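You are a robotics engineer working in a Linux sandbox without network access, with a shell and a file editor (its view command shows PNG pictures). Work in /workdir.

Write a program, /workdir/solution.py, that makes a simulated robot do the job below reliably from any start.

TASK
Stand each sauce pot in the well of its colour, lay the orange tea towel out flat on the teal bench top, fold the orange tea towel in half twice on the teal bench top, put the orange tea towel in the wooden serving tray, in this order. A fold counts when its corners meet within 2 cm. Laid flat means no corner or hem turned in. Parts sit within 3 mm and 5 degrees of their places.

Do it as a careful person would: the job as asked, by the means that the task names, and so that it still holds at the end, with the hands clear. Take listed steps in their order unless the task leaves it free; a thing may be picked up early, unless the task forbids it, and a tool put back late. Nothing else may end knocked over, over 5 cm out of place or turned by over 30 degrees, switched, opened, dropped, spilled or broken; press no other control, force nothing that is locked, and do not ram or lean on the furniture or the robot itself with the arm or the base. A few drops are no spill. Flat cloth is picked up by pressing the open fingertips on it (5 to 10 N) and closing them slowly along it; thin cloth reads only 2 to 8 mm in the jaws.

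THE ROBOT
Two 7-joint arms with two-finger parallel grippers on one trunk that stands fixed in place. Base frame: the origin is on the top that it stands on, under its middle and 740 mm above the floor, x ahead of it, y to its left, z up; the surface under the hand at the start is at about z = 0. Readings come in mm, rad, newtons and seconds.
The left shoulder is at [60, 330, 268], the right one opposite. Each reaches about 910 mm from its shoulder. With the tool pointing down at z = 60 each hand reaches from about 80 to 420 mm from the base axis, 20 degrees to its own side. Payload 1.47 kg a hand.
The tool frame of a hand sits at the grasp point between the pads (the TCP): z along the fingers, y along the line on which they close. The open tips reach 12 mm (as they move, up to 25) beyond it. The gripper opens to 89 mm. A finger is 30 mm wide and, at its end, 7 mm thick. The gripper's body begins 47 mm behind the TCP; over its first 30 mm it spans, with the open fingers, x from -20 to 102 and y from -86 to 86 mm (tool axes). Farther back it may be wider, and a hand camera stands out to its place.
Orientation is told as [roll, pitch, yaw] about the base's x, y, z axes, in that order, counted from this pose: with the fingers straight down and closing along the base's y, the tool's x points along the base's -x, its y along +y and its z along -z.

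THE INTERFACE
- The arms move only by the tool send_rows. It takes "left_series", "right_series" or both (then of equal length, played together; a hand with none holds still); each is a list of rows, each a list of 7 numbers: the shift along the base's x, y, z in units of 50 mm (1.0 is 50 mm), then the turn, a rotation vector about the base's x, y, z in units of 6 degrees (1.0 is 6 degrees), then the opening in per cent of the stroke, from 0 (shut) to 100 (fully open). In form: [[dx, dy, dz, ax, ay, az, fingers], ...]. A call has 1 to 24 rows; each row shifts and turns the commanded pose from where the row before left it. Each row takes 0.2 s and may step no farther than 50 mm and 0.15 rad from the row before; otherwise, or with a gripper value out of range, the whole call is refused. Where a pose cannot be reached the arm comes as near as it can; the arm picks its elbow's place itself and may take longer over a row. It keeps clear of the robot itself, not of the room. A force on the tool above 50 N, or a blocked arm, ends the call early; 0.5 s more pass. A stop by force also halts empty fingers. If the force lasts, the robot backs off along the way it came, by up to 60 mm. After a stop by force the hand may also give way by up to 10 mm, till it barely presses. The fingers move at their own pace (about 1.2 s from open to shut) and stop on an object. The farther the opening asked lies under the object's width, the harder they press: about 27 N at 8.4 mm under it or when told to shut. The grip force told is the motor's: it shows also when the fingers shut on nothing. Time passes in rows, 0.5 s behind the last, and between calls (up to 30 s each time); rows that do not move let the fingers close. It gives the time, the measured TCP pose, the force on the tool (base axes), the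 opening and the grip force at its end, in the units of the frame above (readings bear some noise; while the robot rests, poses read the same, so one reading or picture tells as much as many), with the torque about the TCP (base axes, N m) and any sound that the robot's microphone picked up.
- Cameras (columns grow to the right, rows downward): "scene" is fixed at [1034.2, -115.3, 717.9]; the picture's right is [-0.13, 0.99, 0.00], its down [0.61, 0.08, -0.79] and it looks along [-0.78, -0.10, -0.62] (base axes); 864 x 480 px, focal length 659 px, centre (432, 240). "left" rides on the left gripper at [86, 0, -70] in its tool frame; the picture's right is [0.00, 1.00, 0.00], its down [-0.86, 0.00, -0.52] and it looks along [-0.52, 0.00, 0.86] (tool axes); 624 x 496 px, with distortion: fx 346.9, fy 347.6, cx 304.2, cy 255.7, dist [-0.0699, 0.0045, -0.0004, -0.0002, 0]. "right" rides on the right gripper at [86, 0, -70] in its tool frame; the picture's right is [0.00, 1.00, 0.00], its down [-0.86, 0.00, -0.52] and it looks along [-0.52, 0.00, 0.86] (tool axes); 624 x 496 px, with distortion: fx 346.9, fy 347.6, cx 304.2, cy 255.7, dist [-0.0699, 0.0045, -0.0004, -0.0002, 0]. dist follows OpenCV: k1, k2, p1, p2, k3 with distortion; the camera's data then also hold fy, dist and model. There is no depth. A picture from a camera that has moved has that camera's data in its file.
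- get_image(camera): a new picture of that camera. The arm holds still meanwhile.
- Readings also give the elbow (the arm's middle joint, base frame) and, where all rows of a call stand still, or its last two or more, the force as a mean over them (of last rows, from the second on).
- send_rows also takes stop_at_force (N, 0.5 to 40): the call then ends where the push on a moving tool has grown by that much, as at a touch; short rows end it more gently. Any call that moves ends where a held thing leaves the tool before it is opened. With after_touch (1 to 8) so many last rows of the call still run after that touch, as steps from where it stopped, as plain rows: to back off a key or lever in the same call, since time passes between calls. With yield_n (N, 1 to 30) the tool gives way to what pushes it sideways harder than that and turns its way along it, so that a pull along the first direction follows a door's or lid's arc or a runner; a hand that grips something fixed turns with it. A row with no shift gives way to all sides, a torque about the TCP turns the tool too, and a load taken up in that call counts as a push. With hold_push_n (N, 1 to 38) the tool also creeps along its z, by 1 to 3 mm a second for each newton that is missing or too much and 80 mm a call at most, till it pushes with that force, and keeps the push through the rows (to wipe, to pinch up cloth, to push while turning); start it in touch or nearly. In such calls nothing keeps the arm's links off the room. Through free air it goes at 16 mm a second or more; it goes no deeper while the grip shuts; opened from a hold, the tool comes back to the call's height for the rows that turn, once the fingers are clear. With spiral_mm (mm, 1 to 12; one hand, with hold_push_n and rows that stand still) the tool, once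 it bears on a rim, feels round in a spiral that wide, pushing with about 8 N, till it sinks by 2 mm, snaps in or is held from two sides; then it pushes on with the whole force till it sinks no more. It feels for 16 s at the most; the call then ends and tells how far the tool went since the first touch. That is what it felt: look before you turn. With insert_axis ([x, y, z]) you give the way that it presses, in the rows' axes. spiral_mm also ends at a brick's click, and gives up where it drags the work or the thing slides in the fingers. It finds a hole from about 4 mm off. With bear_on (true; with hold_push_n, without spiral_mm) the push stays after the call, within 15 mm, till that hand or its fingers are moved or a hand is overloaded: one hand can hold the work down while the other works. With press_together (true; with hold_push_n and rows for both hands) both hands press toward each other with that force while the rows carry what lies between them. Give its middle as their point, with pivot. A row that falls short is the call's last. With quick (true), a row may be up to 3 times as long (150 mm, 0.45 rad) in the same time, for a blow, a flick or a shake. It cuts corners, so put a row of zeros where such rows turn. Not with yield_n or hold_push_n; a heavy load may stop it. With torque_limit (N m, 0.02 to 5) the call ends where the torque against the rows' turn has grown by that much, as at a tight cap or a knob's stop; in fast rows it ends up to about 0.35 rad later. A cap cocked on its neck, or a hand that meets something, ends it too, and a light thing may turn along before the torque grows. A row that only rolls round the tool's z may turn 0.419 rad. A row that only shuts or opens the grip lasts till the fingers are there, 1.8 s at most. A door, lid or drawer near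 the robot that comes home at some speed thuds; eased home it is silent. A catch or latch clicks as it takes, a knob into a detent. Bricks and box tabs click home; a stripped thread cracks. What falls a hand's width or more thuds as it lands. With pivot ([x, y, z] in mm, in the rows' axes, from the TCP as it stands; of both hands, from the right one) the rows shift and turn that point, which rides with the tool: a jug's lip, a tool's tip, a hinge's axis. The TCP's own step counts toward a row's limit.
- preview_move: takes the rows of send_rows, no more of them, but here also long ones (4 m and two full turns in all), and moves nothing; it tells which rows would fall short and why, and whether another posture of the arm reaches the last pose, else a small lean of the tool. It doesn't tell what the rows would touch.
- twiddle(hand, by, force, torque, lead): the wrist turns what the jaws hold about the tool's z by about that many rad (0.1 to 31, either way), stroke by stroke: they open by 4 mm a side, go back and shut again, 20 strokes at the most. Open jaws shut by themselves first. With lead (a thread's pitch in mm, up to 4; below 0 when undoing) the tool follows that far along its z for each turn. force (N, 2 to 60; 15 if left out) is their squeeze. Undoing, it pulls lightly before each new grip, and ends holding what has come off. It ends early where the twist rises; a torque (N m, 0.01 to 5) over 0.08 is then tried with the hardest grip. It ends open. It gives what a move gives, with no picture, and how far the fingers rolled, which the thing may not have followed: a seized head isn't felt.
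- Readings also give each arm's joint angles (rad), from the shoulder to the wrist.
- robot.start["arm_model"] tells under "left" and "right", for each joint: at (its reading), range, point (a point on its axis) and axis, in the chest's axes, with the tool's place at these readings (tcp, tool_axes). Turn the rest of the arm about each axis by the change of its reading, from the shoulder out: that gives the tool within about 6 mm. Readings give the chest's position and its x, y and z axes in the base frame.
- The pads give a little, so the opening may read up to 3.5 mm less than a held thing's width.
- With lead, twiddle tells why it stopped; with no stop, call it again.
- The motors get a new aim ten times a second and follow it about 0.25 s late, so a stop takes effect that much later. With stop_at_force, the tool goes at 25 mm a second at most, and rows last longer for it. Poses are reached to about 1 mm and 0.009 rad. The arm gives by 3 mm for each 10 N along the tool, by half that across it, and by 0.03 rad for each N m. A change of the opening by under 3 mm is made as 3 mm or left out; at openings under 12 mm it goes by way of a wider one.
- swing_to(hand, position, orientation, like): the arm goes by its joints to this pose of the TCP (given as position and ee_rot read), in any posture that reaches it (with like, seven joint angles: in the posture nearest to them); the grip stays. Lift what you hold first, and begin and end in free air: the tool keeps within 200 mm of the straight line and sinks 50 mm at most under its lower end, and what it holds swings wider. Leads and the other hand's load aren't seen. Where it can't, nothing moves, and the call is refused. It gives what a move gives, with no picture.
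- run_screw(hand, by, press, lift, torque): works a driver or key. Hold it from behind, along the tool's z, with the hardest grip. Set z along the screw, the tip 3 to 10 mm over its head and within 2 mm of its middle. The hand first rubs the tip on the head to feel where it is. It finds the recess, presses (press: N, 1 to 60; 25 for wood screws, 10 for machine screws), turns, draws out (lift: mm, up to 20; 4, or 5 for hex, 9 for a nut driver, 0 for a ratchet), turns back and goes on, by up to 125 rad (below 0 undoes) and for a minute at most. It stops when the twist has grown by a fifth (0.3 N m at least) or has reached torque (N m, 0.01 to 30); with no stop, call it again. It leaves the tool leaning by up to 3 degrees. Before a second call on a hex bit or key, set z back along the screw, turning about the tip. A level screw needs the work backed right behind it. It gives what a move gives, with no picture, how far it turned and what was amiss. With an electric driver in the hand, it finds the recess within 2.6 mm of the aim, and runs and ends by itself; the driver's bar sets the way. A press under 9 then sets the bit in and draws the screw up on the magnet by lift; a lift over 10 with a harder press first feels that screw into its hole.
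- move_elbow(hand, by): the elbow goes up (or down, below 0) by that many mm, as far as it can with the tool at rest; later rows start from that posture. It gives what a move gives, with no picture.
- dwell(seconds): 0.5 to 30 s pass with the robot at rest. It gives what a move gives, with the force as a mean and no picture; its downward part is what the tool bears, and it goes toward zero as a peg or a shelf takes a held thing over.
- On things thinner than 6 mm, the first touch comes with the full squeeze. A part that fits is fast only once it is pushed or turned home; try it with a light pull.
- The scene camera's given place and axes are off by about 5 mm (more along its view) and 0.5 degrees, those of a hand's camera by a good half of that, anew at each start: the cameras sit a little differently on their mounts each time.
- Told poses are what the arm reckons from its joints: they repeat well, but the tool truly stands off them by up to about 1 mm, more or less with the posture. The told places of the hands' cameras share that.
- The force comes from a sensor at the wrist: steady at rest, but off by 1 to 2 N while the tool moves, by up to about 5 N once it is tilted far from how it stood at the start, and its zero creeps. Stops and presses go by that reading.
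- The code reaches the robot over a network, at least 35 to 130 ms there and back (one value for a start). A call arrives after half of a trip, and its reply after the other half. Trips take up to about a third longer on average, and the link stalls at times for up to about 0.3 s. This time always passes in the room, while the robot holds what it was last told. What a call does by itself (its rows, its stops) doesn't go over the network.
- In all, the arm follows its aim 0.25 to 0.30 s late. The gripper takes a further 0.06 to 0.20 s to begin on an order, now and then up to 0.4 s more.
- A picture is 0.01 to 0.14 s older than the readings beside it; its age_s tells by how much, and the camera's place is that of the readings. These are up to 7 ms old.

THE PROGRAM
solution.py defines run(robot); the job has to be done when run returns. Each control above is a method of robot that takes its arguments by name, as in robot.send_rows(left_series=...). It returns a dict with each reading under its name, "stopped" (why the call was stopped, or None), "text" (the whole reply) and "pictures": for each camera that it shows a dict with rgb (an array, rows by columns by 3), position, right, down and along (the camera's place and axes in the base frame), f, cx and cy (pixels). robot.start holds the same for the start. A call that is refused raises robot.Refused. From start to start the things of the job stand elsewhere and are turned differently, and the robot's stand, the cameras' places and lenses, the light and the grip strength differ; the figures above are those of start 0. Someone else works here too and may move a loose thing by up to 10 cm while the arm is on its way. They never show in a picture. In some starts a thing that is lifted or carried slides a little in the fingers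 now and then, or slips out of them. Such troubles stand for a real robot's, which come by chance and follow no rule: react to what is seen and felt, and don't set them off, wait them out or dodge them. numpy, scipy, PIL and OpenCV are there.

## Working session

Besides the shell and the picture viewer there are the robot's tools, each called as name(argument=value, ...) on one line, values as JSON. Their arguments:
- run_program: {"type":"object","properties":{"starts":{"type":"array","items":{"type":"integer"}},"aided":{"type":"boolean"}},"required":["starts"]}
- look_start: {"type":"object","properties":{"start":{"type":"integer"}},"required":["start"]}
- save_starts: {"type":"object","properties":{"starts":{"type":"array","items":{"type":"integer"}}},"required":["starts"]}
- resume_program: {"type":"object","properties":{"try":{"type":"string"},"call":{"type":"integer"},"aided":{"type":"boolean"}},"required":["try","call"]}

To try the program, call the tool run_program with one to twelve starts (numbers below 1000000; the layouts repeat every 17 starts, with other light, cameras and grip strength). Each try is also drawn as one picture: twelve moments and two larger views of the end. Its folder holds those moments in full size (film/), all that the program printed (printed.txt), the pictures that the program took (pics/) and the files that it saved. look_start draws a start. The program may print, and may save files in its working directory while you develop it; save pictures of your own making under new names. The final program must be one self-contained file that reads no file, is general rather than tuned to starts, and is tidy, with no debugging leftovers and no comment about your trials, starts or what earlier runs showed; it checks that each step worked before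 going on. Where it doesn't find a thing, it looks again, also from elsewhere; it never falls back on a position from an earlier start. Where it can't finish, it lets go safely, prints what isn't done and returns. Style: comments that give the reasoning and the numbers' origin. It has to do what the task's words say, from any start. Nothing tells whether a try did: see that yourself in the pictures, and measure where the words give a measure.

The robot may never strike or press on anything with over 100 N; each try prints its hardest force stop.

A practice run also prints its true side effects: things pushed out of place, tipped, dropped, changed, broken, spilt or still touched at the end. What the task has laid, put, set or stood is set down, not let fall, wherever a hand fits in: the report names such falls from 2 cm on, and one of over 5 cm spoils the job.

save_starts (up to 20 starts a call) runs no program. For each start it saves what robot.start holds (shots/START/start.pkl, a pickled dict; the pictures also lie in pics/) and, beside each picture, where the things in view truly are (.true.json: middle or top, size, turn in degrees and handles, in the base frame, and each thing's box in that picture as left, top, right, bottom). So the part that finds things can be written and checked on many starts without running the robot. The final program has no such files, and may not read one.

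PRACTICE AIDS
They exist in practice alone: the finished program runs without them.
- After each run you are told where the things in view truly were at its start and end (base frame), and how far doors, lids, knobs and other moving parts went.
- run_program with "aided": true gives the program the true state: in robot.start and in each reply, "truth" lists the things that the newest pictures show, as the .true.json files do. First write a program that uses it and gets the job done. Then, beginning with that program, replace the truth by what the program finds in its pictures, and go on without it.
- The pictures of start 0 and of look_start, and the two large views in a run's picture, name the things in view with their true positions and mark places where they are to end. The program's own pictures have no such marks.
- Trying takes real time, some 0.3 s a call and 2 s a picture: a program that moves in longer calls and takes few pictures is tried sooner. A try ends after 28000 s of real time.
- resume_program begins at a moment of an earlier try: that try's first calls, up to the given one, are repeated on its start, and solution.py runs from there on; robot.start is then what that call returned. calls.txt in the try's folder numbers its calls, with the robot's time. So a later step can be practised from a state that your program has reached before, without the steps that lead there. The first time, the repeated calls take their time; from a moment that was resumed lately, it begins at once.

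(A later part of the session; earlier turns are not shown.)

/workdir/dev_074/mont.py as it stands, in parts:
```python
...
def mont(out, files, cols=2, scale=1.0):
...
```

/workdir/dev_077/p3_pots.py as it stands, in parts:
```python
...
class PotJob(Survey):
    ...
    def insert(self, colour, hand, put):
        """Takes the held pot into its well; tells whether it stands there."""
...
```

```bash
cd /workdir && for s in 104 105 106 107 109 112 114 115 116 117; do echo "== $s"; grep -h '^FOLD\|lifted\|  far \|packet\|^SPREAD [34]\|hems\|^END\|landing\|^CARRY' runs/081_start$s/log.txt | cut -c1-170; done
```

```text
== 104
FOLD (2.38 right) [352,-131] [355,-529] 437
  lifted 12
FOLD (2.35 right) [360,-117] [351,-519] 470
  lifted 12.9
FOLD (2.33 right) [362,-116] [351,-514] 504
  lifted 5.3
  far #43 80 -0.891 {129 [[419,-513,2],[409,-380,107],[420,-382,105],[417,-505,1]] 0.28}
  packet [2.83,0.18] [10.3,-1.0] 6.21 0.902 0.891
SPREAD 3 (19) [[419,-516,2],[405,-518,13],[418,-505,12],[417,-509,1]]
CARRY [353,-414,-93] 3.07 right [547,-414] 90 (44 44 48 48 48) 30 581
  packet [-19.5,-0.5] [22.0,-1.0] 3.61 0.901 0.888
CARRY [476,-413,0] 3.07 right [551,-413] 90 (42 42 48 48 48) 2 608
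  packet [-16.0,-0.5] [20.0,-1.0] 5.01 0.897 0.889
CARRY [480,-413,0] 3.07 right [551,-413] 90 (42 42 48 48 48) 2 622
  hems 6.4
  landing [-0.76,0.65] (([388,122,262] -4.95 [0.0,0.0]) ([258,235,46] -21.6 [0.0,0.0])) 89.8
SPREAD 4 (19) [[185,203,8],[196,213,20],[198,199,19],[190,201,7]]
  packet [-13.8,-4.5] [12.5,-0.8] 14 0.927 0.901
END 674 {27 [[185,203,8],[196,213,20],[198,199,19],[190,201,7]] 0.27}
== 105
FOLD (2.43 right) [343,-146] [347,-547] 447
  lifted 5.9
  far #42 80 -10.6 {125 [[414,-536,2],[407,-392,113],[402,-389,109],[412,-528,1]] 0.26}
  packet [0.5,2.0] [6.0,1.0] 5.28 0.899 0.892
SPREAD 3 (14) [[417,-537,2],[421,-527,6],[421,-525,8],[415,-529,1]]
CARRY [351,-433,-90] 67.5 left [543,67] 90 (34 36 42 42 44) 58 522
  packet [-20.5,-2.5] [20.0,5.0] 4.26 0.884 0.911
CARRY [473,76,0] 17.6 left [548,76] 90 (34 34 42 42 44) 2 559
  packet [-17.7,-2.1] [22.2,1.5] 3.38 0.906 0.896
CARRY [475,75,-2] 17.5 left [547,75] 90 (34 34 42 42 44) 2 586
  hems 4.9
  landing [-0.12,0.99] (([308,275,262] 19.7 [11.3,-4.1]) ([280,462,45] -23.8 [0.0,40.0])) 90.5
SPREAD 4 (15) [[222,482,21],[217,473,13],[219,473,15],[219,478,7]]
  packet [-3.7,-9.5] [2.0,5.0] 7.78 0.877 0.866
END 628 {27 [[222,482,21],[217,473,13],[219,473,15],[219,478,7]] 0.28}
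== 106
FOLD (2.43 right) [366,-179] [368,-577] 554
  lifted 6.8
  far #51 80 1.88 {133 [[434,-578,3],[417,-432,133],[403,-409,97],[432,-576,1]] 0.28}
  packet [3.35,3.4] [0.05,2.78] 6.92 0.886 0.893
SPREAD 3 (8) [[431,-579,3],[437,-574,3],[431,-576,8],[430,-578,1]]
CARRY [369,-475,-91] 0.0976 right [543,-475] 90 (42 42 48 48 48) 30 627
  packet [-16.4,0.3] [18.1,3.3] 3.36 0.887 0.89
CARRY [474,-471,-2] 0.117 right [549,-471] 90 (40 42 48 48 48) 2 654
  packet [-3.29,-1.0] [10.0,3.0] 13.7 0.902 0.905
CARRY [478,-471,0] 0.118 right [549,-471] 90 (42 42 48 48 48) 2 667
  hems 4.3
  landing [0.48,0.88] (([267,-88,262] -78.1 [0.0,0.0]) ([353,70,47] -82.4 [0.0,20.0])) 90
SPREAD 4 (13) [[310,125,10],[301,120,10],[303,119,17],[310,124,7]]
  packet [-9.9,-4.6] [3.98,-0.64] 5.5 0.918 0.902
END 717 {24 [[310,125,10],[301,120,10],[303,119,17],[310,124,7]] 0.27}
== 107
FOLD (2.4 right) [337,-44] [335,-443] 569
  lifted 5.2
  far #52 80 -8.22 {134 [[400,-303,109],[398,-419,14],[399,-431,6],[391,-286,96]] 0.27}
FOLD (2.39 right) [336,-44] [338,-443] 850
  lifted 4.8
  far #77 80 -5.36 {123 [[401,-437,1],[391,-292,107],[401,-297,122],[398,-426,19]] 0.26}
  packet [4.6,1.77] [7.9,6.9] 7.3 0.902 0.883
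SPREAD 3 (24) [[393,-442,2],[401,-424,16],[395,-438,14],[397,-434,12]]
CARRY [334,-336,-93] 41.2 right [491,-336] -90 (-48 -48 -48 -48 -48) 30 924
  packet [-17.5,3.5] [22.0,5.0] 3 0.898 0.886
CARRY [423,-335,0] 41.2 right [499,-335] -90 (-48 -48 -48 -48 -48) 2 948
  packet [-10.0,2.0] [14.0,5.0] 3.03 0.892 0.892
CARRY [429,-334,0] 41.2 right [499,-334] -90 (-48 -48 -48 -48 -48) 2 970
  hems 4.4
  landing [-0.07,-1.0] (([299,477,255] -77.4 [-9.6,-42.9]) ([291,313,47] -74 [0.0,-20.0])) 270
== 109
FOLD (2.39 right) [358,-153] [358,-552] 485
  lifted 4.9
  far #47 80 -8.97 {132 [[422,-541,7],[410,-401,115],[414,-403,101],[423,-540,3]] 0.26}
  packet [3.5,0.41] [-2.2,12.7] 3.9 0.906 0.899
SPREAD 3 (12) [[423,-546,3],[422,-541,6],[415,-544,10],[424,-545,2]]
CARRY [359,-444,-92] -5.91 right [547,-444] -90 (-42 -42 -48 -48 -48) 30 561
  packet [-16.0,1.7] [10.0,7.0] 6.47 0.901 0.899
CARRY [478,-446,0] -5.91 right [549,-446] -90 (-42 -42 -48 -48 -48) 2 585
  hems 4.9
  landing [0.96,-0.26] (([256,70,262] 10.8 [0.0,0.0]) ([437,21,45] 31.8 [0.0,-40.0])) 270
SPREAD 4 (9) [[473,79,10],[465,80,12],[465,78,15],[472,79,9]]
  packet [-7.6,-3.0] [-3.2,7.1] 4.32 0.913 0.894
END 637 {23 [[473,79,10],[465,80,12],[465,78,15],[472,79,9]] 0.27}
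== 112
FOLD (2.4 right) [349,-152] [353,-548] 576
  lifted 5.5
  far #54 80 0.756 {138 [[414,-548,3],[397,-399,138],[379,-378,112],[415,-543,1]] 0.28}
  packet [3.68,3.45] [0.02,2.89] 8.12 0.887 0.896
SPREAD 3 (10) [[415,-550,2],[420,-542,6],[417,-545,9],[417,-546,1]]
CARRY [351,-449,-91] 133 left [551,-29] 90 (24 24 32 32 32) 50 649
  packet [-19.8,-1.1] [22.1,3.4] 3.82 0.903 0.902
CARRY [480,-24,-2] 90.6 left [548,-24] 90 (24 26 32 32 34) 2 687
  hems 7.6
  landing [-0.98,0.19] (([360,179,262] 106 [0.0,0.0]) ([194,208,47] 122 [-6.3,-10.0])) 90.2
SPREAD 4 (19) [[140,164,32],[147,153,22],[145,155,25],[138,165,34]]
  packet [-6.0,-8.5] [5.1,-1.9] 15.4 0.781 0.787
END 732 {37 [[140,164,32],[147,153,22],[145,155,25],[138,165,34]] 0.25}
== 114
FOLD (2.4 right) [330,-73] [330,-472] 638
  lifted 10.8
FOLD (2.4 right) [336,-53] [330,-449] 670
  lifted 4
  far #57 80 -5.69 {139 [[396,-437,16],[377,-328,132],[380,-296,100],[392,-438,10]] 0.27}
  packet [2.6,5.7] [1.7,12.7] 9.12 0.859 0.876
SPREAD 3 (17) [[398,-444,7],[388,-448,19],[387,-445,18],[394,-445,3]]
CARRY [331,-347,-92] -0.537 right [499,-347] -90 (-48 -48 -48 -48 -48) 30 743
  packet [-22.0,5.0] [16.0,9.0] 8.66 0.877 0.89
CARRY [427,-346,0] -0.543 right [498,-346] -90 (-48 -48 -48 -48 -48) 2 765
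  hems 6.4
  landing [-0.0,-1.0] (([346,294,262] -65.6 [-3.3,-7.3]) ([347,109,45] -57.1 [0.0,-40.0])) 270
SPREAD 4 (16) [[411,91,16],[405,97,25],[407,101,24],[408,90,12]]
  packet [-6.5,-3.5] [-2.0,5.0] 11.1 0.9 0.892
END 819 {25 [[411,91,16],[405,97,25],[407,101,24],[408,90,12]] 0.26}
== 115
FOLD (2.39 right) [337,-99] [332,-497] 621
  lifted 6
  far #58 80 1.31 {131 [[394,-497,1],[390,-351,114],[375,-355,128],[400,-490,14]] 0.28}
  packet [4.16,4.26] [15.8,7.5] 8.72 0.646 0.883
== 116
FOLD (2.42 right) [346,-147] [348,-546] 572
  lifted 4
  far #46 80 -2 {127 [[388,-393,89],[410,-539,1],[413,-537,2],[401,-397,115]] 0.26}
  packet [0.35,3.39] [5.8,12.9] 5.18 0.871 0.9
== 117
FOLD (2.4 right) [343,-135] [345,-531] 542
  lifted 6.1
  far #47 80 3.19 {127 [[407,-532,3],[399,-372,119],[397,-381,101],[408,-531,1]] 0.28}
  packet [3.75,3.5] [-2.0,5.0] 4.24 0.893 0.896
SPREAD 3 (19) [[410,-533,2],[416,-528,7],[408,-526,18],[412,-533,1]]
CARRY [346,-432,-90] 8.45 right [547,-432] 90 (42 42 48 48 48) 30 613
  packet [-2.23,0.28] [14.1,3.2] 7.51 0.897 0.907
CARRY [480,-430,-2] 8.46 right [551,-430] 90 (42 42 48 48 48) 2 640
  hems 4.8
  landing [-0.29,0.96] (([322,189,262] -46.2 [0.0,0.0]) ([272,349,47] -55.6 [-2.3,-10.0])) 90.2
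SPREAD 4 (30) [[203,374,8],[202,363,14],[211,355,29],[201,372,7]]
  packet [-8.2,-9.6] [5.6,4.0] 7.31 0.859 0.875
END 700 {29 [[203,374,8],[202,363,14],[211,355,29],[201,372,7]] 0.27}
```

```bash
cd /workdir && grep -A34 'GIVEUP Trace' runs/081_start113/log.txt | tail -12 | cut -c1-300; echo; cut -c1-200 runs/081_start113/log.txt | grep -v '^   ELBOW\|swivel' | sed -n '1,/^area/p' | head -90; sed -n 295,365p dev/p0_core.py
```

```text
    stopped = self.note(self.robot.send_rows(**part, **options))["stopped"]
                        ~~~~~~~~~~~~~~~~~~~~^^^^^^^^^^^^^^^^^^^
           ~~~~~~~~~~~~^^
Refused: row 6 steps farther than a row can; nothing moved

survey 1002 [[-132,-504],[180,-508],[540,-500],[552,-488],[552,784],[540,796],[-112,804],[-132,788],[-140,752],[-148,84],[-148,-408],[-144,-492]] ([284,494] 176) ((338 -26 212 0 40) (338 -26 118 0 90)) ((red ([119,437] 6)) (white ([123,485] 6)) (green ([127,533] 6)) (yellow ([131,580] 6)))
   swivel left 116 1.27 0.87
check ((0.954 [0.08,-1.46]) (0.988 [-1.5,-2.08]) (0.996 [0.42,-1.08]) (0.979 [-0.71,-1.29]))

survey 17.9 [[-132,-504],[180,-508],[540,-500],[552,-488],[552,784],[540,796],[-112,804],[-132,788],[-140,752],[-148,84],[-148,-408],[-144,-492]] ([293,500] 176) ((405 -139 96.6 0 40) (405 -139 53.7 0
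mount wells left 3 [0.23,4.72,-1.42,-0.25,0.02,0.19] 0.693
mount pot right 3 [-1.34,1.9,0.41,-0.07,-0.05,-0.01] 0.0431
plan red left [219,-27,55] 134 30 [129,442,61] 219 61.6
take red left 1 [217,-22] [216,-24] {[216,-24,30] 0}
rim red [0.94,-0.09] 0.0975 [1.0,0.0,0.0,0.0] drop 1 [149,458,145] {[150,459,144] 2}
lowered [0.0,-0.31,2.54] [-0.5,-1.4,0.4] True
plan white left [149,-4,56] 105 15 [129,489,62] 276 102
take white left 1 [144,0] [148,-2] {[143,-2,30] 0}
rim white [1.41,1.31] 0.0979 [0.0,1.0,0.0,0.0] drop 17 [130,482,148] {[130,484,131] 1}
lowered [0.3,-0.1,17.1] [0.1,-0.2,0.8] True
spiral 15.8 time: 145.3
left_position: [127.7, 486.0, 77.5]
left_ee_rot: [0.01, -0.265, -1.461]
left_contact_force: [6.3, -1.7, 10.5]
left_mean force: [0.3, -0.09, 7.08]
left_torque: [-0.15, -0.28, 0.02]
left_ope
rim white [-1.78,-1.88] 0.0965 [0.0,1.0,0.0,0.0] drop 16.5 [131,484,150] {[131,485,134] 1}
lowered [0.1,-0.6,15.9] [0.2,-0.2,0.7] True
spiral 15.4 time: 170.6
left_position: [125.2, 484.2, 77.1]
left_ee_rot: [0.011, -0.264, -1.45]
left_contact_force: [5.1, -2.6, 9.4]
left_mean force: [0.46, -0.24, 7.15]
left_torque: [-0.19, -0.18, -0.01]
left_op
rim white [-2.91,-2.16] 0.0936 [0.0,1.0,0.0,0.0] drop 15.5 [129,482,149] {[129,483,134] 1}
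lowered [0.1,-0.7,16.0] [-0.6,-0.3,0.8] True
spiral 14.8 time: 196.5
left_position: [123.9, 480.4, 76.5]
left_ee_rot: [0.016, -0.26, -1.46]
left_contact_force: [6.4, -0.7, 9.6]
left_mean force: [0.33, 0.01, 7.12]
left_torque: [-0.23, -0.22, 0.01]
left_openi
lowered [-0.2,0.0,16.3] [-0.3,0.4,2.2] True
survey 225 [[-132,-504],[180,-508],[540,-500],[552,-488],[552,784],[540,796],[-112,804],[-132,788],[-140,752],[-148,84],[-148,-408],[-144,-492]] ([281,494] 176) ((397 -138 97.2 0 40) (397 -138 54 0 90
shape white 0.0115 0.45 [151,5,28] 0.448 0.383
inspect white left [145,0] ([147,3] None) {[145,0,30] 0} 242
shape white 0.0131 0.447 [150,9,68] 0.038 0.165
inspect white left [147,3] ([148,3] None) {[145,0,30] 0} 244
plan white left [149,-2,55] 105 30 [124,488,61] 287 244
take white left 1 [146,2] [148,3] {[145,0,30] 0}
rim white [-1.59,-2.16] 0.0889 [0.0,1.0,0.0,0.0] drop 2 [116,514,146] {[116,516,143] 4}
lowered [-0.1,-0.16,3.64] [0.3,0.5,0.2] True
plan green left [142,154,56] 115 15 [127,532,62] 281 272
take green left 1 [142,157] [141,157] {[141,155,30] 0}
rim green [1.22,0.09] 0.0916 [0.0,0.0,1.0,0.0] drop 0 [127,524,149] {[128,526,149] 1}
lowered [0.13,0.1,0.34] [-1.6,-1.9,4.2] False
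plan yellow left [258,294,56] 170 15 [132,580,62] 274 317
take yellow left 0.997 [256,295] [256,295] {[257,293,30] 0}
   STOP 207 stopped in row 6 (left hand): the held thing left the tool; the commanded pose is now the measured one
   no travel 207 left [266,403,129] [132,575,175] 274 [15.0,0.0]
survey 348 [[-132,-504],[180,-508],[540,-500],[552,-488],[552,784],[540,796],[-112,804],[-132,788],[-140,752],[-148,84],[-148,-408],[-144,-492]] ([284,494] 176) ((401 -139 97 0 40) (401 -139 53.9 0 90
shape yellow 0.441 0.0537 [276,330,110] 0.014 0.0644
inspect yellow left [288,325] ([276,330] 290) {[275,331,17] 89} 362
shape yellow 0.443 0.0614 [276,329,109] 0.0121 0.064
inspect yellow left [276,330] ([276,329] 289) {[275,331,17] 89} 364
raise yellow left [284,307,29] 289 -50 [338,301,54] 174 40 56 364
shape yellow 0.201 0.0563 [277,328,110] 0.0101 0.0897
lowered [-0.59,-0.35,3.24] [0.3,-1.5,1.3] True
shape yellow 0.0707 0.431 [330,298,153] 0.246 0.311
inspect yellow left [332,302] ([326,300] None) {[325,302,30] 0} 396
shape yellow 0.0702 0.433 [325,302,132] 0.339 0.333
inspect yellow left [326,300] ([325,300] None) {[325,302,30] 0} 397
plan yellow left [325,300,56] 174 0 [132,577,62] 254 397
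take yellow left 1 [324,303] [325,300] {[325,302,30] 0}
rim yellow [-0.66,1.59] 0.1 [0.0,0.0,0.0,1.0] drop 4.5 [120,537,143] {[120,538,139] 0}
lowered [-0.03,-0.25,4.5] [0.4,-0.4,1.2] True
check ((0.969 [-2.08,1.88]) (0.952 [-2.79,1.33]) (1 [-0.5,2.04]) (0.98 [-0.13,1.42]))
area 1 [362,-13] 24 0
        interface allows 50 mm and 0.15 rad a row."""
        paths = {h: [p] if isinstance(p, Pose) else list(p) for h, p in paths.items()}
        here = {h: self.pose(h) for h in paths}
        series = {h: [] for h in paths}
        for k in range(max(map(len, paths.values()), default=0)):
            there, count = {}, 1
            for h, path in paths.items():
                goal = there[h] = self.unwound(h, path[min(k, len(path) - 1)])
                turn = np.radians(np.hypot(goal.yaw - here[h].yaw, dist(goal.lean, here[h].lean)))
                count = max(count, int(np.ceil(dist(goal.p, here[h].p) / step)),
                            int(np.ceil(turn / row_turn)))
            for h in paths:
                way = [here[h].toward(there[h], s) for s in np.linspace(0, 1, count + 1)]
                series[h] += [row(a, b, self.gap[h]) for a, b in zip(way, way[1:])]
            here = there
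        return series

    def send(self, series, **options):
        """Plays rows, 24 to a call; returns why they were stopped, or None."""
        for k in range(0, max(map(len, series.values()), default=0), 24):
            part = {h + "_series": rows[k:k + 24] for h, rows in series.items()}
            stopped = self.note(self.robot.send_rows(**part, **options))["stopped"]
            if stopped:
                return stopped
        return None

    def move(self, paths, step=48.0, **options):
        return self.send(self.rows(paths, step), **options)

    def reaches(self, paths):
        """Asks the robot whether it could follow these way points from where it is."""
        series = self.rows(paths, step=400.0, row_turn=1.5)
        try:
            reply = self.robot.preview_move(**{h + "_series": r for h, r in series.items()})
        except self.robot.Refused:
            return False
        return "short" not in reply["text"]

    def off(self, hand, goal):
        """How far the hand is from a pose, in mm; a degree counts as a millimetre."""
        here = self.pose(hand)
        turn = Rotation.from_matrix(goal.axes @ here.axes.T).magnitude()
        return dist(here.p, goal.p) + float(np.degrees(turn))

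    def settle(self, hand, goal):
        """A move ends up to 1 mm off its aim; a short step takes most of that out."""
        for _ in range(2):
            if self.off(hand, goal) > 0.6:
                self.move({hand: goal})

    def grip(self, gaps):
        self.gap.update(gaps)
        return self.send({h: [row(self.pose(h), self.pose(h), gap)] for h, gap in gaps.items()})

    def look(self, camera):
        reply = self.note(self.robot.get_image(camera=camera))
        return View(reply["pictures"][camera], self.mount[camera])

    def swing(self, hand, pose, like=None):
        """Goes by the joints, by default to a plain posture: elbow up, wrist near its
        middle. Tells whether the robot did so."""
        if like is None:
            turn = self.sense[hand] * np.radians([self.bearing(hand, pose.p), -self.twist(hand, pose)])
            like = [turn[0], -0.2, 0.0, 1.9, 0.0, 1.4, turn[1]]
        angles = Rotation.from_matrix(pose.axes @ TOOL_DOWN.T).as_euler("xyz")
        try:
            reply = self.robot.swing_to(hand=hand, position=pose.p.tolist(),
                                        orientation=angles.tolist(), like=[float(a) for a in like])
        except self.robot.Refused:
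            return False
        return not self.note(reply)["stopped"]
```

```bash
cd /workdir && for s in 112 117 107 106; do echo "== $s"; sed -n '/  hems/,$p' runs/081_start$s/log.txt | grep -v 'swivel' | cut -c1-220; done; cat dev/rp.py
```

```text
== 112
  hems 7.6
  scene #67 419 {41 [[586,19,36],[578,36,32],[568,39,41],[583,20,32]] 0.24} (7.6 75.7)
  left #68 0 7.1 {97 [[540,20,93],[529,40,88],[520,42,94],[537,22,88]] 0.18}
  scene #69 423 {267 [[456,20,267],[443,43,257],[433,41,262],[460,18,260]] 0.07} (7.1 75.7)
  landing [-0.98,0.19] (([360,179,262] 106 [0.0,0.0]) ([194,208,47] 122 [-6.3,-10.0])) 90.2
  scene #70 427 {279 [[342,132,279],[346,116,268],[356,117,272],[343,134,271]] 0.06} (6.4 75.7)
  scene #71 430 {64 [[181,158,60],[178,145,45],[189,145,50],[180,161,51]] 0.21} (6.4 75.7)
  scene #72 434 {37 [[140,164,32],[147,153,22],[145,155,25],[138,165,34]] 0.25} (24.4 75.7)
  pic #73 left t 730 (0.228 ([236,210] 170 [189,140]) [184,138] [189,140] [5.5,3.4,15.4,3.3] 0.424) {37 [[140,164,32],[147,153,22],[145,155,25],[138,165,34]] 0.25}
SPREAD 4 (19) [[140,164,32],[147,153,22],[145,155,25],[138,165,34]]
  close 4 #74 left {37 [[140,164,32],[147,153,22],[145,155,25],[138,165,34]] 0.25}
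  packet [-6.0,-8.5] [5.1,-1.9] 15.4 0.781 0.787
END 732 {37 [[140,164,32],[147,153,22],[145,155,25],[138,165,34]] 0.25}
check ((1 [0.5,0.42]) (0.999 [-0.42,-0.42]) (1 [-0.26,-0.53]) (0.978 [0.08,-0.71]))
done 740 79.3
== 117
  hems 4.8
  scene #60 399 {31 [[577,-371,24],[572,-365,22],[565,-370,31],[583,-374,11]] 0.25} (88.3 4.8)
  left #61 0 4.5 {87 [[540,-376,73],[518,-365,82],[516,-371,87],[550,-397,53]] 0.21}
  scene #62 403 {254 [[445,-371,254],[433,-364,247],[420,-375,248],[465,-377,248]] 0.05} (88.3 4.5)
  landing [-0.29,0.96] (([322,189,262] -46.2 [0.0,0.0]) ([272,349,47] -55.6 [-2.3,-10.0])) 90.2
  scene #63 408 {266 [[264,181,265],[262,167,259],[275,156,261],[265,197,260]] 0.06} (88.3 4.5)
  scene #64 410 {49 [[214,341,49],[211,336,43],[229,315,37],[213,353,45]] 0.23} (88.3 4.5)
  scene #65 414 {29 [[203,374,8],[202,363,14],[211,355,29],[201,372,7]] 0.27} (88.3 23.7)
  pic #66 left t 692 (0.237 ([288,295] 104 [192,146]) [186,140] [188,145] [7.1,7.3,2.8,6.7] 17.2) {29 [[203,374,8],[202,363,14],[211,355,29],[201,372,7]] 0.27}
SPREAD 4 (30) [[203,374,8],[202,363,14],[211,355,29],[201,372,7]]
  close 4 #67 left {29 [[203,374,8],[202,363,14],[211,355,29],[201,372,7]] 0.27}
  packet [-8.2,-9.6] [5.6,4.0] 7.31 0.859 0.875
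END 700 {29 [[203,374,8],[202,363,14],[211,355,29],[201,372,7]] 0.27}
check ((1 [-1.4,-0.18]) (0.971 [-2.52,-0.3]) (0.942 [0.25,-0.42]) (0.924 [1.38,1.19]))
done 706 72.3
== 107
  hems 4.4
  scene #92 628 {27 [[533,-274,9],[508,-265,24],[520,-268,27],[520,-269,18]] 0.27} (88.8 4.4)
  left #93 0 4.4 {87 [[499,-291,54],[456,-265,81],[467,-270,87],[476,-274,76]] 0.21}
  scene #94 632 {252 [[414,-278,247],[351,-293,219],[379,-270,252],[385,-273,244]] 0.06} (88.8 4.4)
  landing [-0.07,-1.0] (([299,477,255] -77.4 [-9.6,-42.9]) ([291,313,47] -74 [0.0,-20.0])) 270
  scene #95 636 {273 [[332,446,240],[369,497,264],[361,478,273],[360,478,262]] 0.09} (88.8 4.4)
  scene #96 638 {49 [[347,291,38],[356,338,43],[356,319,49],[354,304,37]] 0.24} (88.8 4.4)
  scene #97 642 {29 [[347,276,7],[361,298,21],[352,284,23],[350,282,21]] 0.27} (88.8 23.6)
GIVEUP time
done 1018 95.3
== 106
  hems 4.3
  scene #66 422 {29 [[577,-409,20],[573,-403,16],[569,-406,29],[579,-411,13]] 0.25} (88.7 4.3)
  left #67 0 4.3 {86 [[539,-413,71],[537,-411,66],[527,-405,80],[546,-423,58]] 0.21}
  scene #68 426 {254 [[444,-408,252],[446,-403,245],[425,-406,250],[452,-410,247]] 0.05} (88.7 4.3)
  landing [0.48,0.88] (([267,-88,262] -78.1 [0.0,0.0]) ([353,70,47] -82.4 [0.0,20.0])) 90
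  scene #69 430 {265 [[213,-54,264],[209,-51,258],[204,-70,262],[219,-47,259]] 0.06} (88.7 4.3)
  scene #70 432 {51 [[304,110,43],[299,110,36],[294,96,49],[304,110,39]] 0.24} (88.7 4.3)
  scene #71 436 {24 [[310,125,10],[301,120,10],[303,119,17],[310,124,7]] 0.27} (88.7 24.5)
  pic #72 left t 714 (0.229 ([316,10] 60.9 [190,139]) [188,135] [189,138] [5.5,3.4,3.6,4.8] 18.3) {24 [[310,125,10],[301,120,10],[303,119,17],[310,124,7]] 0.27}
SPREAD 4 (13) [[310,125,10],[301,120,10],[303,119,17],[310,124,7]]
  close 4 #73 left {24 [[310,125,10],[301,120,10],[303,119,17],[310,124,7]] 0.27}
  packet [-9.9,-4.6] [3.98,-0.64] 5.5 0.918 0.902
END 717 {24 [[310,125,10],[301,120,10],[303,119,17],[310,124,7]] 0.27}
check ((0.975 [-0.33,-0.08]) (0.965 [1.12,-0.42]) (1 [0.28,-0.07]) (0.886 [-0.33,-0.04]))
done 724 73.8
import sys,glob; sys.path.insert(0,'/workdir/dev')
from o1 import *
F=sorted(glob.glob('/workdir/runs/%s/pics/*.png'%sys.argv[1]),key=lambda f:int(f.split('/')[-1].split('_')[0]))
F=[f for f in F if "/000_" not in f][int(__import__("os").environ.get("S",0)):]
I=[int(a) for a in sys.argv[4:]] or range(1,len(F)+1)
ims=[]
for i in I:
    im=cv2.resize(cv2.imread(F[i-1]),None,fx=float(sys.argv[3]),fy=float(sys.argv[3]),interpolation=cv2.INTER_AREA); cv2.putText(im,'#%d'%i,(4,14),0,.5,(0,255,255),1); ims.append(im)
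mont('/workdir/v/a.png',ims,int(sys.argv[2]))
```

```bash
cd /workdir && cat > dev/h2.py <<'E'
import sys,glob; sys.path.insert(0,'/workdir/dev')
from o1 import *
ims=[]
for a in sys.argv[3:]:
    run,idx=a.split(':')
    F=sorted(glob.glob('/workdir/runs/%s/pics/*.png'%run),key=lambda f:int(f.split('/')[-1].split('_')[0])); F=[f for f in F if "/000_" not in f]
    for i in idx.split(','):
        im=cv2.resize(cv2.imread(F[int(i)-1]),None,fx=float(sys.argv[2]),fy=float(sys.argv[2]),interpolation=cv2.INTER_AREA); cv2.putText(im,run[-3:]+' #'+i,(4,14),0,.5,(0,255,255),1); ims.append(im)
mont('/workdir/v/a.png',ims,int(sys.argv[1]))
E
python3 dev/h2.py 4 0.75 081_start112:66,71,73,74 081_start117:59,60,66,67 081_start107:91,92,96,97
```

```text
(no output)
```

View /workdir/v/a.png

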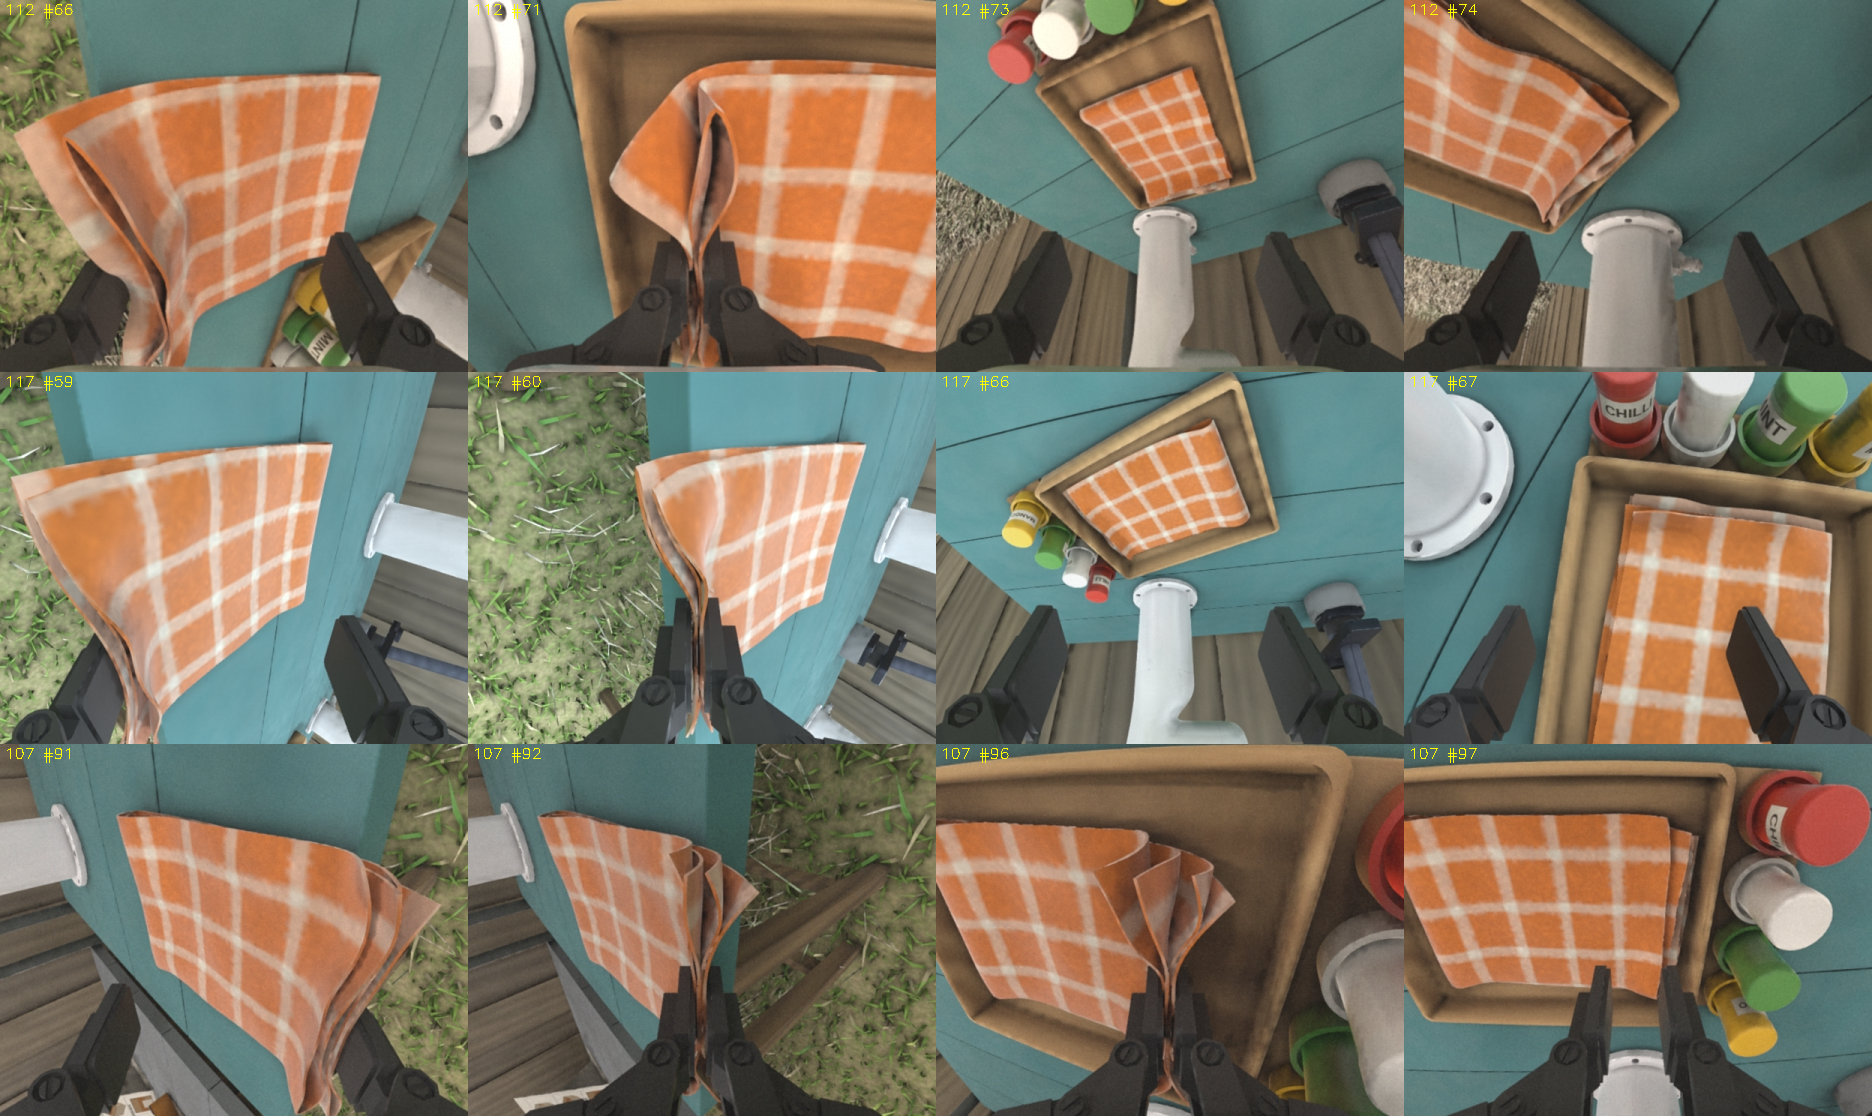

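```bash
cd /workdir && cat dev/p1t_see.py && cat dev/g1.py && cat dev/f4.py
```

```text
# --------------------------------------------------------- finding the towel

# Measured in pictures of the towel lying flat: its sides, and how far inside a long and
# a short hem a pale stripe runs.
LONG, SHORT = 400.0, 280.0
STRIPE_IN, STRIPE_PITCH = (19.5, 39.0), 39.0

# The sides point away from the corner; the cloth lies anticlockwise from the first.
Corner = namedtuple("Corner", "place sides angle crooked")
Hem = namedtuple("Hem", "marks first last score")   # the axes there: along it, and inward
Tip = namedtuple("Tip", "place spot plain corner")   # where to pinch it; in plain view; a true corner


def disc(radius):
    return cv2.getStructuringElement(cv2.MORPH_ELLIPSE, (2 * radius + 1,) * 2)


def line_through(points):
    """A point on the best line, and its direction from the first point to the last."""
    way = np.linalg.svd(points - points.mean(axis=0))[2][0]
    return points.mean(axis=0), way * np.sign(way @ (points[-1] - points[0]))


def crossing(p, a, q, b):
    return p + a * np.linalg.lstsq(np.c_[a, -b], q - p, rcond=None)[0][0]


def find_heap(views, bench, tray):
    """The crumpled towel as two posts to keep off, a wide low and a narrow high one."""
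    grid = Grid(bench.min(axis=0), bench.max(axis=0), 4.0)
    orange = (grid.share(views, "orange", 25.0) > 0.3) & (depth_in(tray.footprint, grid.xy) < -10)
    points = outline(ndimage.binary_opening(ndimage.binary_closing(orange, iterations=3), iterations=2))
    if len(points) < 40:
        return []
    middle, radius = cv2.minEnclosingCircle(grid.place(points[:, ::-1]).astype(np.float32))
    return [(*middle, 0.9 * radius, 0, 40), (*middle, 0.5 * radius, 0, 90)]


class Outline:
    """The towel's outline on the level z, within the polygon `region`, from one picture:
    a point every 2 mm, anticlockwise. `free` tells where bare bench shows just outside
    it, so that it is the cloth's edge there and not that of something hiding the cloth.
    Wood is close to the towel's colour: all that `tray` hides is left out, and without a
    tray to leave out, the towel is taken to lie on wood: it is then the hull of its orange."""

    def __init__(self, view, region, tray, z=2.0):
        self.view, self.region, self.z = view, region, z
        grid = Grid(region.min(axis=0), region.max(axis=0), 1.5)
        allowed = depth_in(region, grid.xy) > 0
        if tray is not None:
            foot, eye = tray.footprint, view.origin
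            tops = eye[:2] + (foot - eye[:2]) * (eye[2] - z) / (eye[2] - WALL_Z)
            allowed &= depth_in(cv2.convexHull(np.r_[foot, tops].astype(np.float32))[:, 0], grid.xy) < -6
        orange, cloth = (((view.sample(view.mask[m], at(grid.xy, z)) > 0.5) & allowed).astype(np.uint8)
                         for m in ("orange", "cloth"))
        orange = cv2.morphologyEx(orange, cv2.MORPH_OPEN, np.ones((2, 2), np.uint8)) & orange
        mask = cv2.morphologyEx(orange, cv2.MORPH_CLOSE, disc(6))
        if tray is not None:
            # The pale stripes count only beside orange: the arms have nearly their colour.
            cloth &= depth_in(region, grid.xy) > 10   # and so has the floor
            mask = cv2.morphologyEx(mask | cloth & cv2.dilate(orange, disc(9)), cv2.MORPH_CLOSE, disc(2))
        elif (squares := cv2.findNonZero(cv2.morphologyEx(orange, cv2.MORPH_OPEN, disc(2)))) is not None:
            mask = cv2.fillConvexPoly(np.zeros_like(mask), cv2.convexHull(squares), 1)
        border = outline(cv2.morphologyEx(mask, cv2.MORPH_OPEN, disc(2)))
        self.found = len(border) > 60
        if not self.found:
            return
        self.cells = grid.xy[cv2.fillPoly(np.zeros_like(mask), [border], 1) > 0]
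        self.share = len(self.cells) * grid.cell ** 2 / (LONG * SHORT)   # of the flat towel's area
        self.middle = self.cells.mean(axis=0)
        points = ndimage.gaussian_filter1d(grid.place(border[:, ::-1]), 1.0, axis=0, mode="wrap")
        if cv2.contourArea(points.astype(np.float32), oriented=True) < 0:
            points = points[::-1]
        run = np.cumsum(np.linalg.norm(points - np.roll(points, 1, axis=0), axis=1))
        even = np.arange(0.0, run[-1], 2.0)
        points = np.stack([np.interp(even, run, c, period=run[-1]) for c in points.T], axis=1)
        along = np.roll(points, -2, axis=0) - np.roll(points, 2, axis=0)
        self.outward = -left_of(along) / np.maximum(np.linalg.norm(along, axis=1, keepdims=True), 1e-6)
        self.points = points + grid.cell / 2 * self.outward   # the border ran through the cells' middles
        teal = view.sample(view.mask["teal"], at(self.points + 6 * self.outward, z))
        self.free = ndimage.uniform_filter1d(teal, 7, mode="wrap") > 0.35

    def nearest(self, place):
        return int(np.linalg.norm(self.points - place, axis=1).argmin())

    def depth(self, place):
        """How far a place lies inside the outline; below 0 outside."""
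        return cv2.pointPolygonTest(self.points.astype(np.float32), tuple(map(float, place)), True)

    def stretch(self, i, first, last):
        """The outline from `first` to `last` mm past its point i; before it below 0."""
        return self.points[(i + np.linspace(first / 2, last / 2, 24).round().astype(int)) % len(self.points)]

    @cached_property
    def corners(self):
        """Where the outline turns outward by 35 degrees or more within 30 mm either way."""
        points, count = self.points, len(self.points)
        ahead, behind = (np.roll(points, k, axis=0) - points for k in (-15, 15))
        angles = np.degrees(np.arctan2(*behind.T[::-1]) - np.arctan2(*ahead.T[::-1])) % 360
        sharpest = ndimage.minimum_filter1d(angles, 25, mode="wrap")
        corners = []
        for i in np.nonzero((angles == sharpest) & (angles < 145))[0]:
            if self.free[(i + np.arange(-18, 19)) % count].mean() < 0.85:
                continue
            parts = self.stretch(i, 6, 52), self.stretch(i, -6, -52)
            (p, a), (q, b) = map(line_through, parts)
            meet = crossing(p, a, q, b)
            crooked = float(np.std(parts[0] @ left_of(a)) + np.std(parts[1] @ left_of(b)))
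            corners.append(Corner(meet if dist(meet, points[i]) < 12 else points[i], (a, b),
                                  (heading(b) - heading(a)) % 360, crooked))
        return corners

    @cached_property
    def box(self):
        """The tightest rectangle round it: middle, direction of the long side, size."""
        middle, size, yaw = cv2.minAreaRect(self.points.astype(np.float32))
        return np.array(middle), yaw + 90 * (size[0] < size[1]), np.array(sorted(size, reverse=True))

    @cached_property
    def frame(self):
        """That rectangle's corners, anticlockwise; the first two share a long side."""
        return rectangle(*self.box)

    @cached_property
    def spans(self):
        """The cloth's length and its width, each on seven lines spread over the rectangle."""
        middle, yaw, size = self.box
        local = (self.points - middle) @ direction([yaw, yaw + 90]).T
        return np.array([[np.ptp(local[np.abs(local[:, 1 - k] - line) < 2.5, k])
                          for line in np.linspace(-1, 1, 7) * max(size[1 - k] / 2 - 25, 0)] for k in (0, 1)])

    @cached_property
    def cuts(self):
        """How much of each corner is missing: how far the cloth stays from where its two
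        sides would meet. Unlike the rectangle's corner, that holds for skewed cloth too."""
        cuts = []
        for i in map(self.nearest, self.frame):
            meet = crossing(*line_through(self.stretch(i, 35, 110)), *line_through(self.stretch(i, -35, -110)))
            cuts.append(dist(meet, self.points[self.nearest(meet)]))
        return np.array(cuts)

    def axis(self, toward):
        """The direction of its length that points more or less that way."""
        return direction(self.box[1]) * np.copysign(1.0, direction(self.box[1]) @ toward)

    def end(self, way):
        """The middle of the side of its rectangle that faces `way`, on the cloth's edge."""
        middle = self.box[0]
        near = np.abs((self.points - middle) @ left_of(way)) < 15
        return middle + ((self.points[near] - middle) @ way).max() * way

    def hem_share(self, a, b, stripe_in):
        """How much of the outline from a anticlockwise to b is a true hem and not a fold,
        told by the pale stripe that runs `stripe_in` mm inside a hem."""
        i = self.nearest(a)
        part = self.stretch(i, 20, 2 * ((self.nearest(b) - i) % len(self.points)) - 20)
        inside = part[:, None] + np.outer(stripe_in + np.array([-2.5, 0, 2.5]), left_of(unit(b - a)))
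        orange = self.view.sample(self.view.mask["orange"], at(inside, self.z))
        return float((orange.min(axis=1) < 0.3).mean())

    def weave(self, origin, along, inward, turns, span, cell):
        """Fits the stripes of flat cloth in a patch beside a hem. The patch's `cell` is
        given along the hem and inward, from a corner or a stripe's end at `origin`. It may
        shift by `span` mm and turn. Returns the correlation, the origin and the turn."""
        u, v = Grid(*np.transpose(cell), 3.0).xy.reshape(-1, 2).T
        near = np.minimum(*(np.abs(x % STRIPE_PITCH - STRIPE_PITCH / 2) for x in (u + STRIPE_PITCH / 2, v)))
        stripes = (9.0 - near).clip(0, 6)   # 12 mm wide, and blurred
        stripes = unit(stripes - stripes.mean())
        shifts = Grid((-span, -span), (span + 1, span + 1), 2.0).xy.reshape(-1, 2)
        fits = []
        for turn in turns:
            axes = np.array([along, inward]) @ direction([turn, turn + 90])
            pale = self.view.sample(self.view.pale, at(origin + shifts[:, None] + np.c_[u, v] @ axes, self.z)).clip(0.5, 0.9)
            pale -= pale.mean(axis=1, keepdims=True)
            scores = pale @ stripes / (np.linalg.norm(pale, axis=1) + 0.2)
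            fits.append((float(scores.max()), origin + shifts[scores.argmax()], axes))
        return max(fits, key=lambda f: f[0])

    def face(self):
        """How well the stripes of one flat piece cover its rectangle, counted from a corner."""
        frame, cell = self.frame, [(10, side - 20) for side in self.box[2]]
        return max(self.weave(frame[k], unit(frame[k ^ 1] - frame[k]), unit(frame[3 - k] - frame[k]), (-2, 0, 2), 10, cell)[0]
                   for k in range(4))

    @cached_property
    def hems(self):
        """The long hems that start at a true corner, told from a fold's corner by the
        stripes, each followed from stripe to stripe as far as it lies flat and uncovered."""
        hems = []
        for corner in self.corners:
            a, b = corner.sides
            middle = heading(unit(a) + unit(b))
            fits = [self.weave(corner.place, *direction([middle - s, middle + s]), range(-15, 16, 5), 6, ((13, 62), (9, 50)))
                    for s in (45, -45)]
            score, origin, axes = max(fits, key=lambda f: f[0])
            if score < 0.72 or abs(corner.angle - 90) > 30:
                continue
            marks, first = [origin, origin + STRIPE_PITCH * axes[0]], axes
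            while len(marks) < 10:
                fit, place, turned = self.weave(marks[-1] + STRIPE_PITCH * axes[0], *axes, (-6, -3, 0, 3, 6), 4, ((-26, 20), (8, 38)))
                # Where the stripes run on beyond it, the line is no hem.
                if fit < 0.75 or self.weave(place, *turned, (0,), 0, ((-26, 20), (-38, -8)))[0] > 0.7:
                    break
                marks.append(place)
                axes = turned
            hems.append(Hem(np.array(marks), first, axes, score))
        return hems

    def tip(self, way, near=None):
        """The end that lies farthest along `way`, of those within 60 mm of `near` if that is
        given. It is pinched in the middle of the cloth 28 mm in. But a true corner that lies
        flat is pinched well inside its hems, which takes no other layer and kinks no edge."""
        astray = 0 if near is None else np.linalg.norm(self.points - near, axis=1) > 60
        i = (self.points @ way - 1e4 * astray).argmax()
        plain = self.free[(i + np.arange(-10, 11)) % len(self.free)].mean() > 0.6
        for hem in self.hems:
            if dist(hem.marks[0], self.points[i]) < 18:
                return Tip(self.points[i], hem.marks[0] + (42.0, 42.0) @ hem.first, plain, True)
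        ring = self.cells[np.abs(np.linalg.norm(self.cells - self.points[i], axis=1) - 28) < 6]
        return Tip(self.points[i], ring.mean(axis=0) if len(ring) else self.middle, plain, False)

    def bench_edge(self, guess):
        """The x of the bench's front edge beside the towel, or the guess if it does not show.
        The bench's side is teal too, so the camera must not have been beyond the edge."""
        grid = Grid((guess - 25, self.middle[1] - 160), (guess + 25, self.middle[1] + 160), 1.0)
        teal, orange = (self.view.sample(self.view.mask[m], at(grid.xy, 0.0)) for m in ("teal", "orange"))
        shown = self.view.sample(np.ones(self.view.rgb.shape[:2]), at(grid.xy, 0.0)).min(axis=0) > 0.9
        bare = shown & (teal[:8].min(axis=0) > 0.5) & (teal[-8:].max(axis=0) < 0.5) & (orange.max(axis=0) < 0.5)
        if bare.sum() < 40 or self.view.origin[0] > guess - 10:
            return guess
        return grid.xy[0, 0, 0] - 0.5 + float(np.median(teal[:, bare].sum(axis=0)))

    def still_fits(self, view):
        """Whether a later picture agrees with this outline to 10 mm, as far as it shows it. Seen
        aslant, cloth that stands up to 25 mm high covers some bench beyond its outline."""
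        keep = self.free & (depth_in(self.region, self.points) > 20)
        inner, outer = (self.points[keep] + d * self.outward[keep] for d in (-12, 8))
        cloth, bench = view.mask["orange"], view.mask["teal"]
        agree = view.sample(cloth, at(inner, self.z)).sum() + view.sample(bench, at(outer, 0.0)).sum()
        differ = (view.sample(bench, at(inner, self.z)).sum()
                  + np.min([view.sample(cloth, at(outer, z)) for z in (0.0, 25.0)], axis=0).sum())
        return differ < 0.15 * agree + 5
import sys,glob,re; sys.path.insert(0,'/workdir/dev')
from o1 import *
import pickle
def samples(*runs):
  for d in sorted(sum((glob.glob('/workdir/runs/%s_*'%r) for r in runs),[])):
    L=open(d+'/log.txt').read().split('\n')
    F=sorted((f for f in glob.glob(d+'/pics/*.png') if '/000_' not in f),key=lambda f:int(f.split('/')[-1].split('_')[0]))
    mount={l.split()[2]:np.array(json.loads(re.search(r'\[.*?\]',l).group())) for l in L if l.startswith('mount')}
    last=None
    for i,l in enumerate(L):
        if l.startswith('  pic') and '{' in l: last=l
        if not l.startswith('FOLD') or l.startswith('FOLD ()'): continue
        def get(p):
            n=int(re.search(r'#(\d+)',p).group(1)); C=np.array(json.loads(re.search(r'(\[\[.*?\]\])',p).group(1)),float)
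            return View(load(F[n-1]),mount.get(p.split()[2],np.zeros(6))),C,n
        v=[np.array(json.loads(x),float) for x in re.findall(r'(\[[^\[\]]*\])',l)][-2:]
        way=unit(v[1]-v[0]); nxt=None; op=0
        for m in L[i+1:i+24]:
            if m.startswith(('STATE','FOLD')): break
            if m.startswith('  lifted'): op=float(m.split()[1])
            if m.startswith('  pic'): nxt=m
        if not nxt or not 0<op<7.5: continue
        v0,C0,n0=get(last); v1,C1,n1=get(nxt)
        s0=C0[:,:2]@way; far=np.argsort(s0)[2:]; fl,fu=far[np.argsort(C0[far,2]+C1[far,2]*.5)]
        mate={0:1,1:0,2:3,3:2}; order=[fl,fu,mate[fu],mate[fl]]
        yield d[14:],way,Outline(v0,BENCH,FAR,5.),C0[order],Outline(v1,BENCH,FAR,8.),C1[order],n1
def lag(seen,out,winding,cell,turns=range(-6,7,3)):
    out=seen.axis(out); axes=np.array([out,winding*left_of(out)]); corner=seen.box[0]+seen.box[2]@axes/2
    fit,top,_=seen.weave(corner-(10,5)@axes,*-axes,turns,16,cell)
    return corner,axes,top,fit
if __name__=='__main__':
  cells=[((13,100),(9,90)),((13,100),(9,50)),((13,62),(9,50))]
  for name,way,s,C0,p,C1,n in samples('074','077'):
    t=name[-7:]+' strip'
    for out,lo,up,w in((-way,3,2,1),(way,0,1,-1)):
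        t+=' | true %3.0f:'%((C0[lo]-C0[up])[:2]@out)
        for c in cells[:2]:
            corner,axes,top,fit=lag(s,out,w,c); t+=' %3.0f'%((s.end(axes[0])-top)@axes[0])
    t+='  || packet true %3.0f %3.0f z%2.0f'%((C1[:,:2]@way).max()-C1[3,:2]@way,(C1[:,0].max()-C1[3,0]),C1[3,2])
    for c in cells:
        corner,axes,top,fit=lag(p,way,-1,c); t+=' | %3.0f %3.0f err %3.0f %3.0f %.2f'%(*axes@(corner-top),*axes@(top-C1[3,:2]),fit)
    print(t,'cerr %3.0f %3.0f'%tuple(axes@corner-(C1[:,:2]@axes.T).max(0)))
import sys,glob,re,json,numpy as np
for d in sorted(sum((glob.glob('/workdir/runs/%s_*/log.txt'%r) for r in sys.argv[1:]),[])):
    L=open(d).read().split('\n'); C0=None
    for i,l in enumerate(L):
        t=re.search(r'\{(\d+) (\[\[.*?\]\])',l)
        if t and l.startswith('  pic'): C0=np.array(json.loads(t.group(2)),float)
        if not l.startswith('FOLD') or l.startswith('FOLD ()') or C0 is None: continue
        v=[np.array(json.loads(x),float) for x in re.findall(r'(\[[^\[\]]*\])',l)][-2:]
        way=(v[1]-v[0])/np.linalg.norm(v[1]-v[0]); op='';Cs=[]
        for m in L[i+1:i+24]:
            if m.startswith(('STATE','FOLD')): break
            if m.startswith('  lifted'): op=m.split()[1]
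            t=re.search(r'\{(\d+) (\[\[.*?\]\])',m)
            if t and m.startswith(('  pic','  scene')): Cs.append(np.array(json.loads(t.group(2)),float))
        if not Cs or not op: continue
        C=Cs[-1]
        s0=C0[:,:2]@way; far=np.argsort(s0)[2:]; fl,fu=far[np.argsort(C0[far,2]+C[far,2]*.5)]
        mate={0:1,1:0,2:3,3:2}; hl,hu=mate[fl],mate[fu]
        S=lambda C:C[:,:2]@way-v[1]@way
        x0=C0[:,:2]@[way[1],-way[0]]; e=C0[:,:2]@way-v[0]@way
        print(d[14:25],'op %-4s'%op,'len %3.0f'%np.linalg.norm(v[1]-v[0]),'held lo %3.0f up %3.0f x %3.0f | far lo %3.0f up %3.0f x %3.0f |'%(e[hl],e[hu],x0[hu]-x0[hl],S(C0)[fl],S(C0)[fu],x0[fu]-x0[fl]),' '.join('[%3.0f %3.0f %3.0f]'%tuple(S(c)[[fl,hu,hl]]) for c in Cs[:6]))
```

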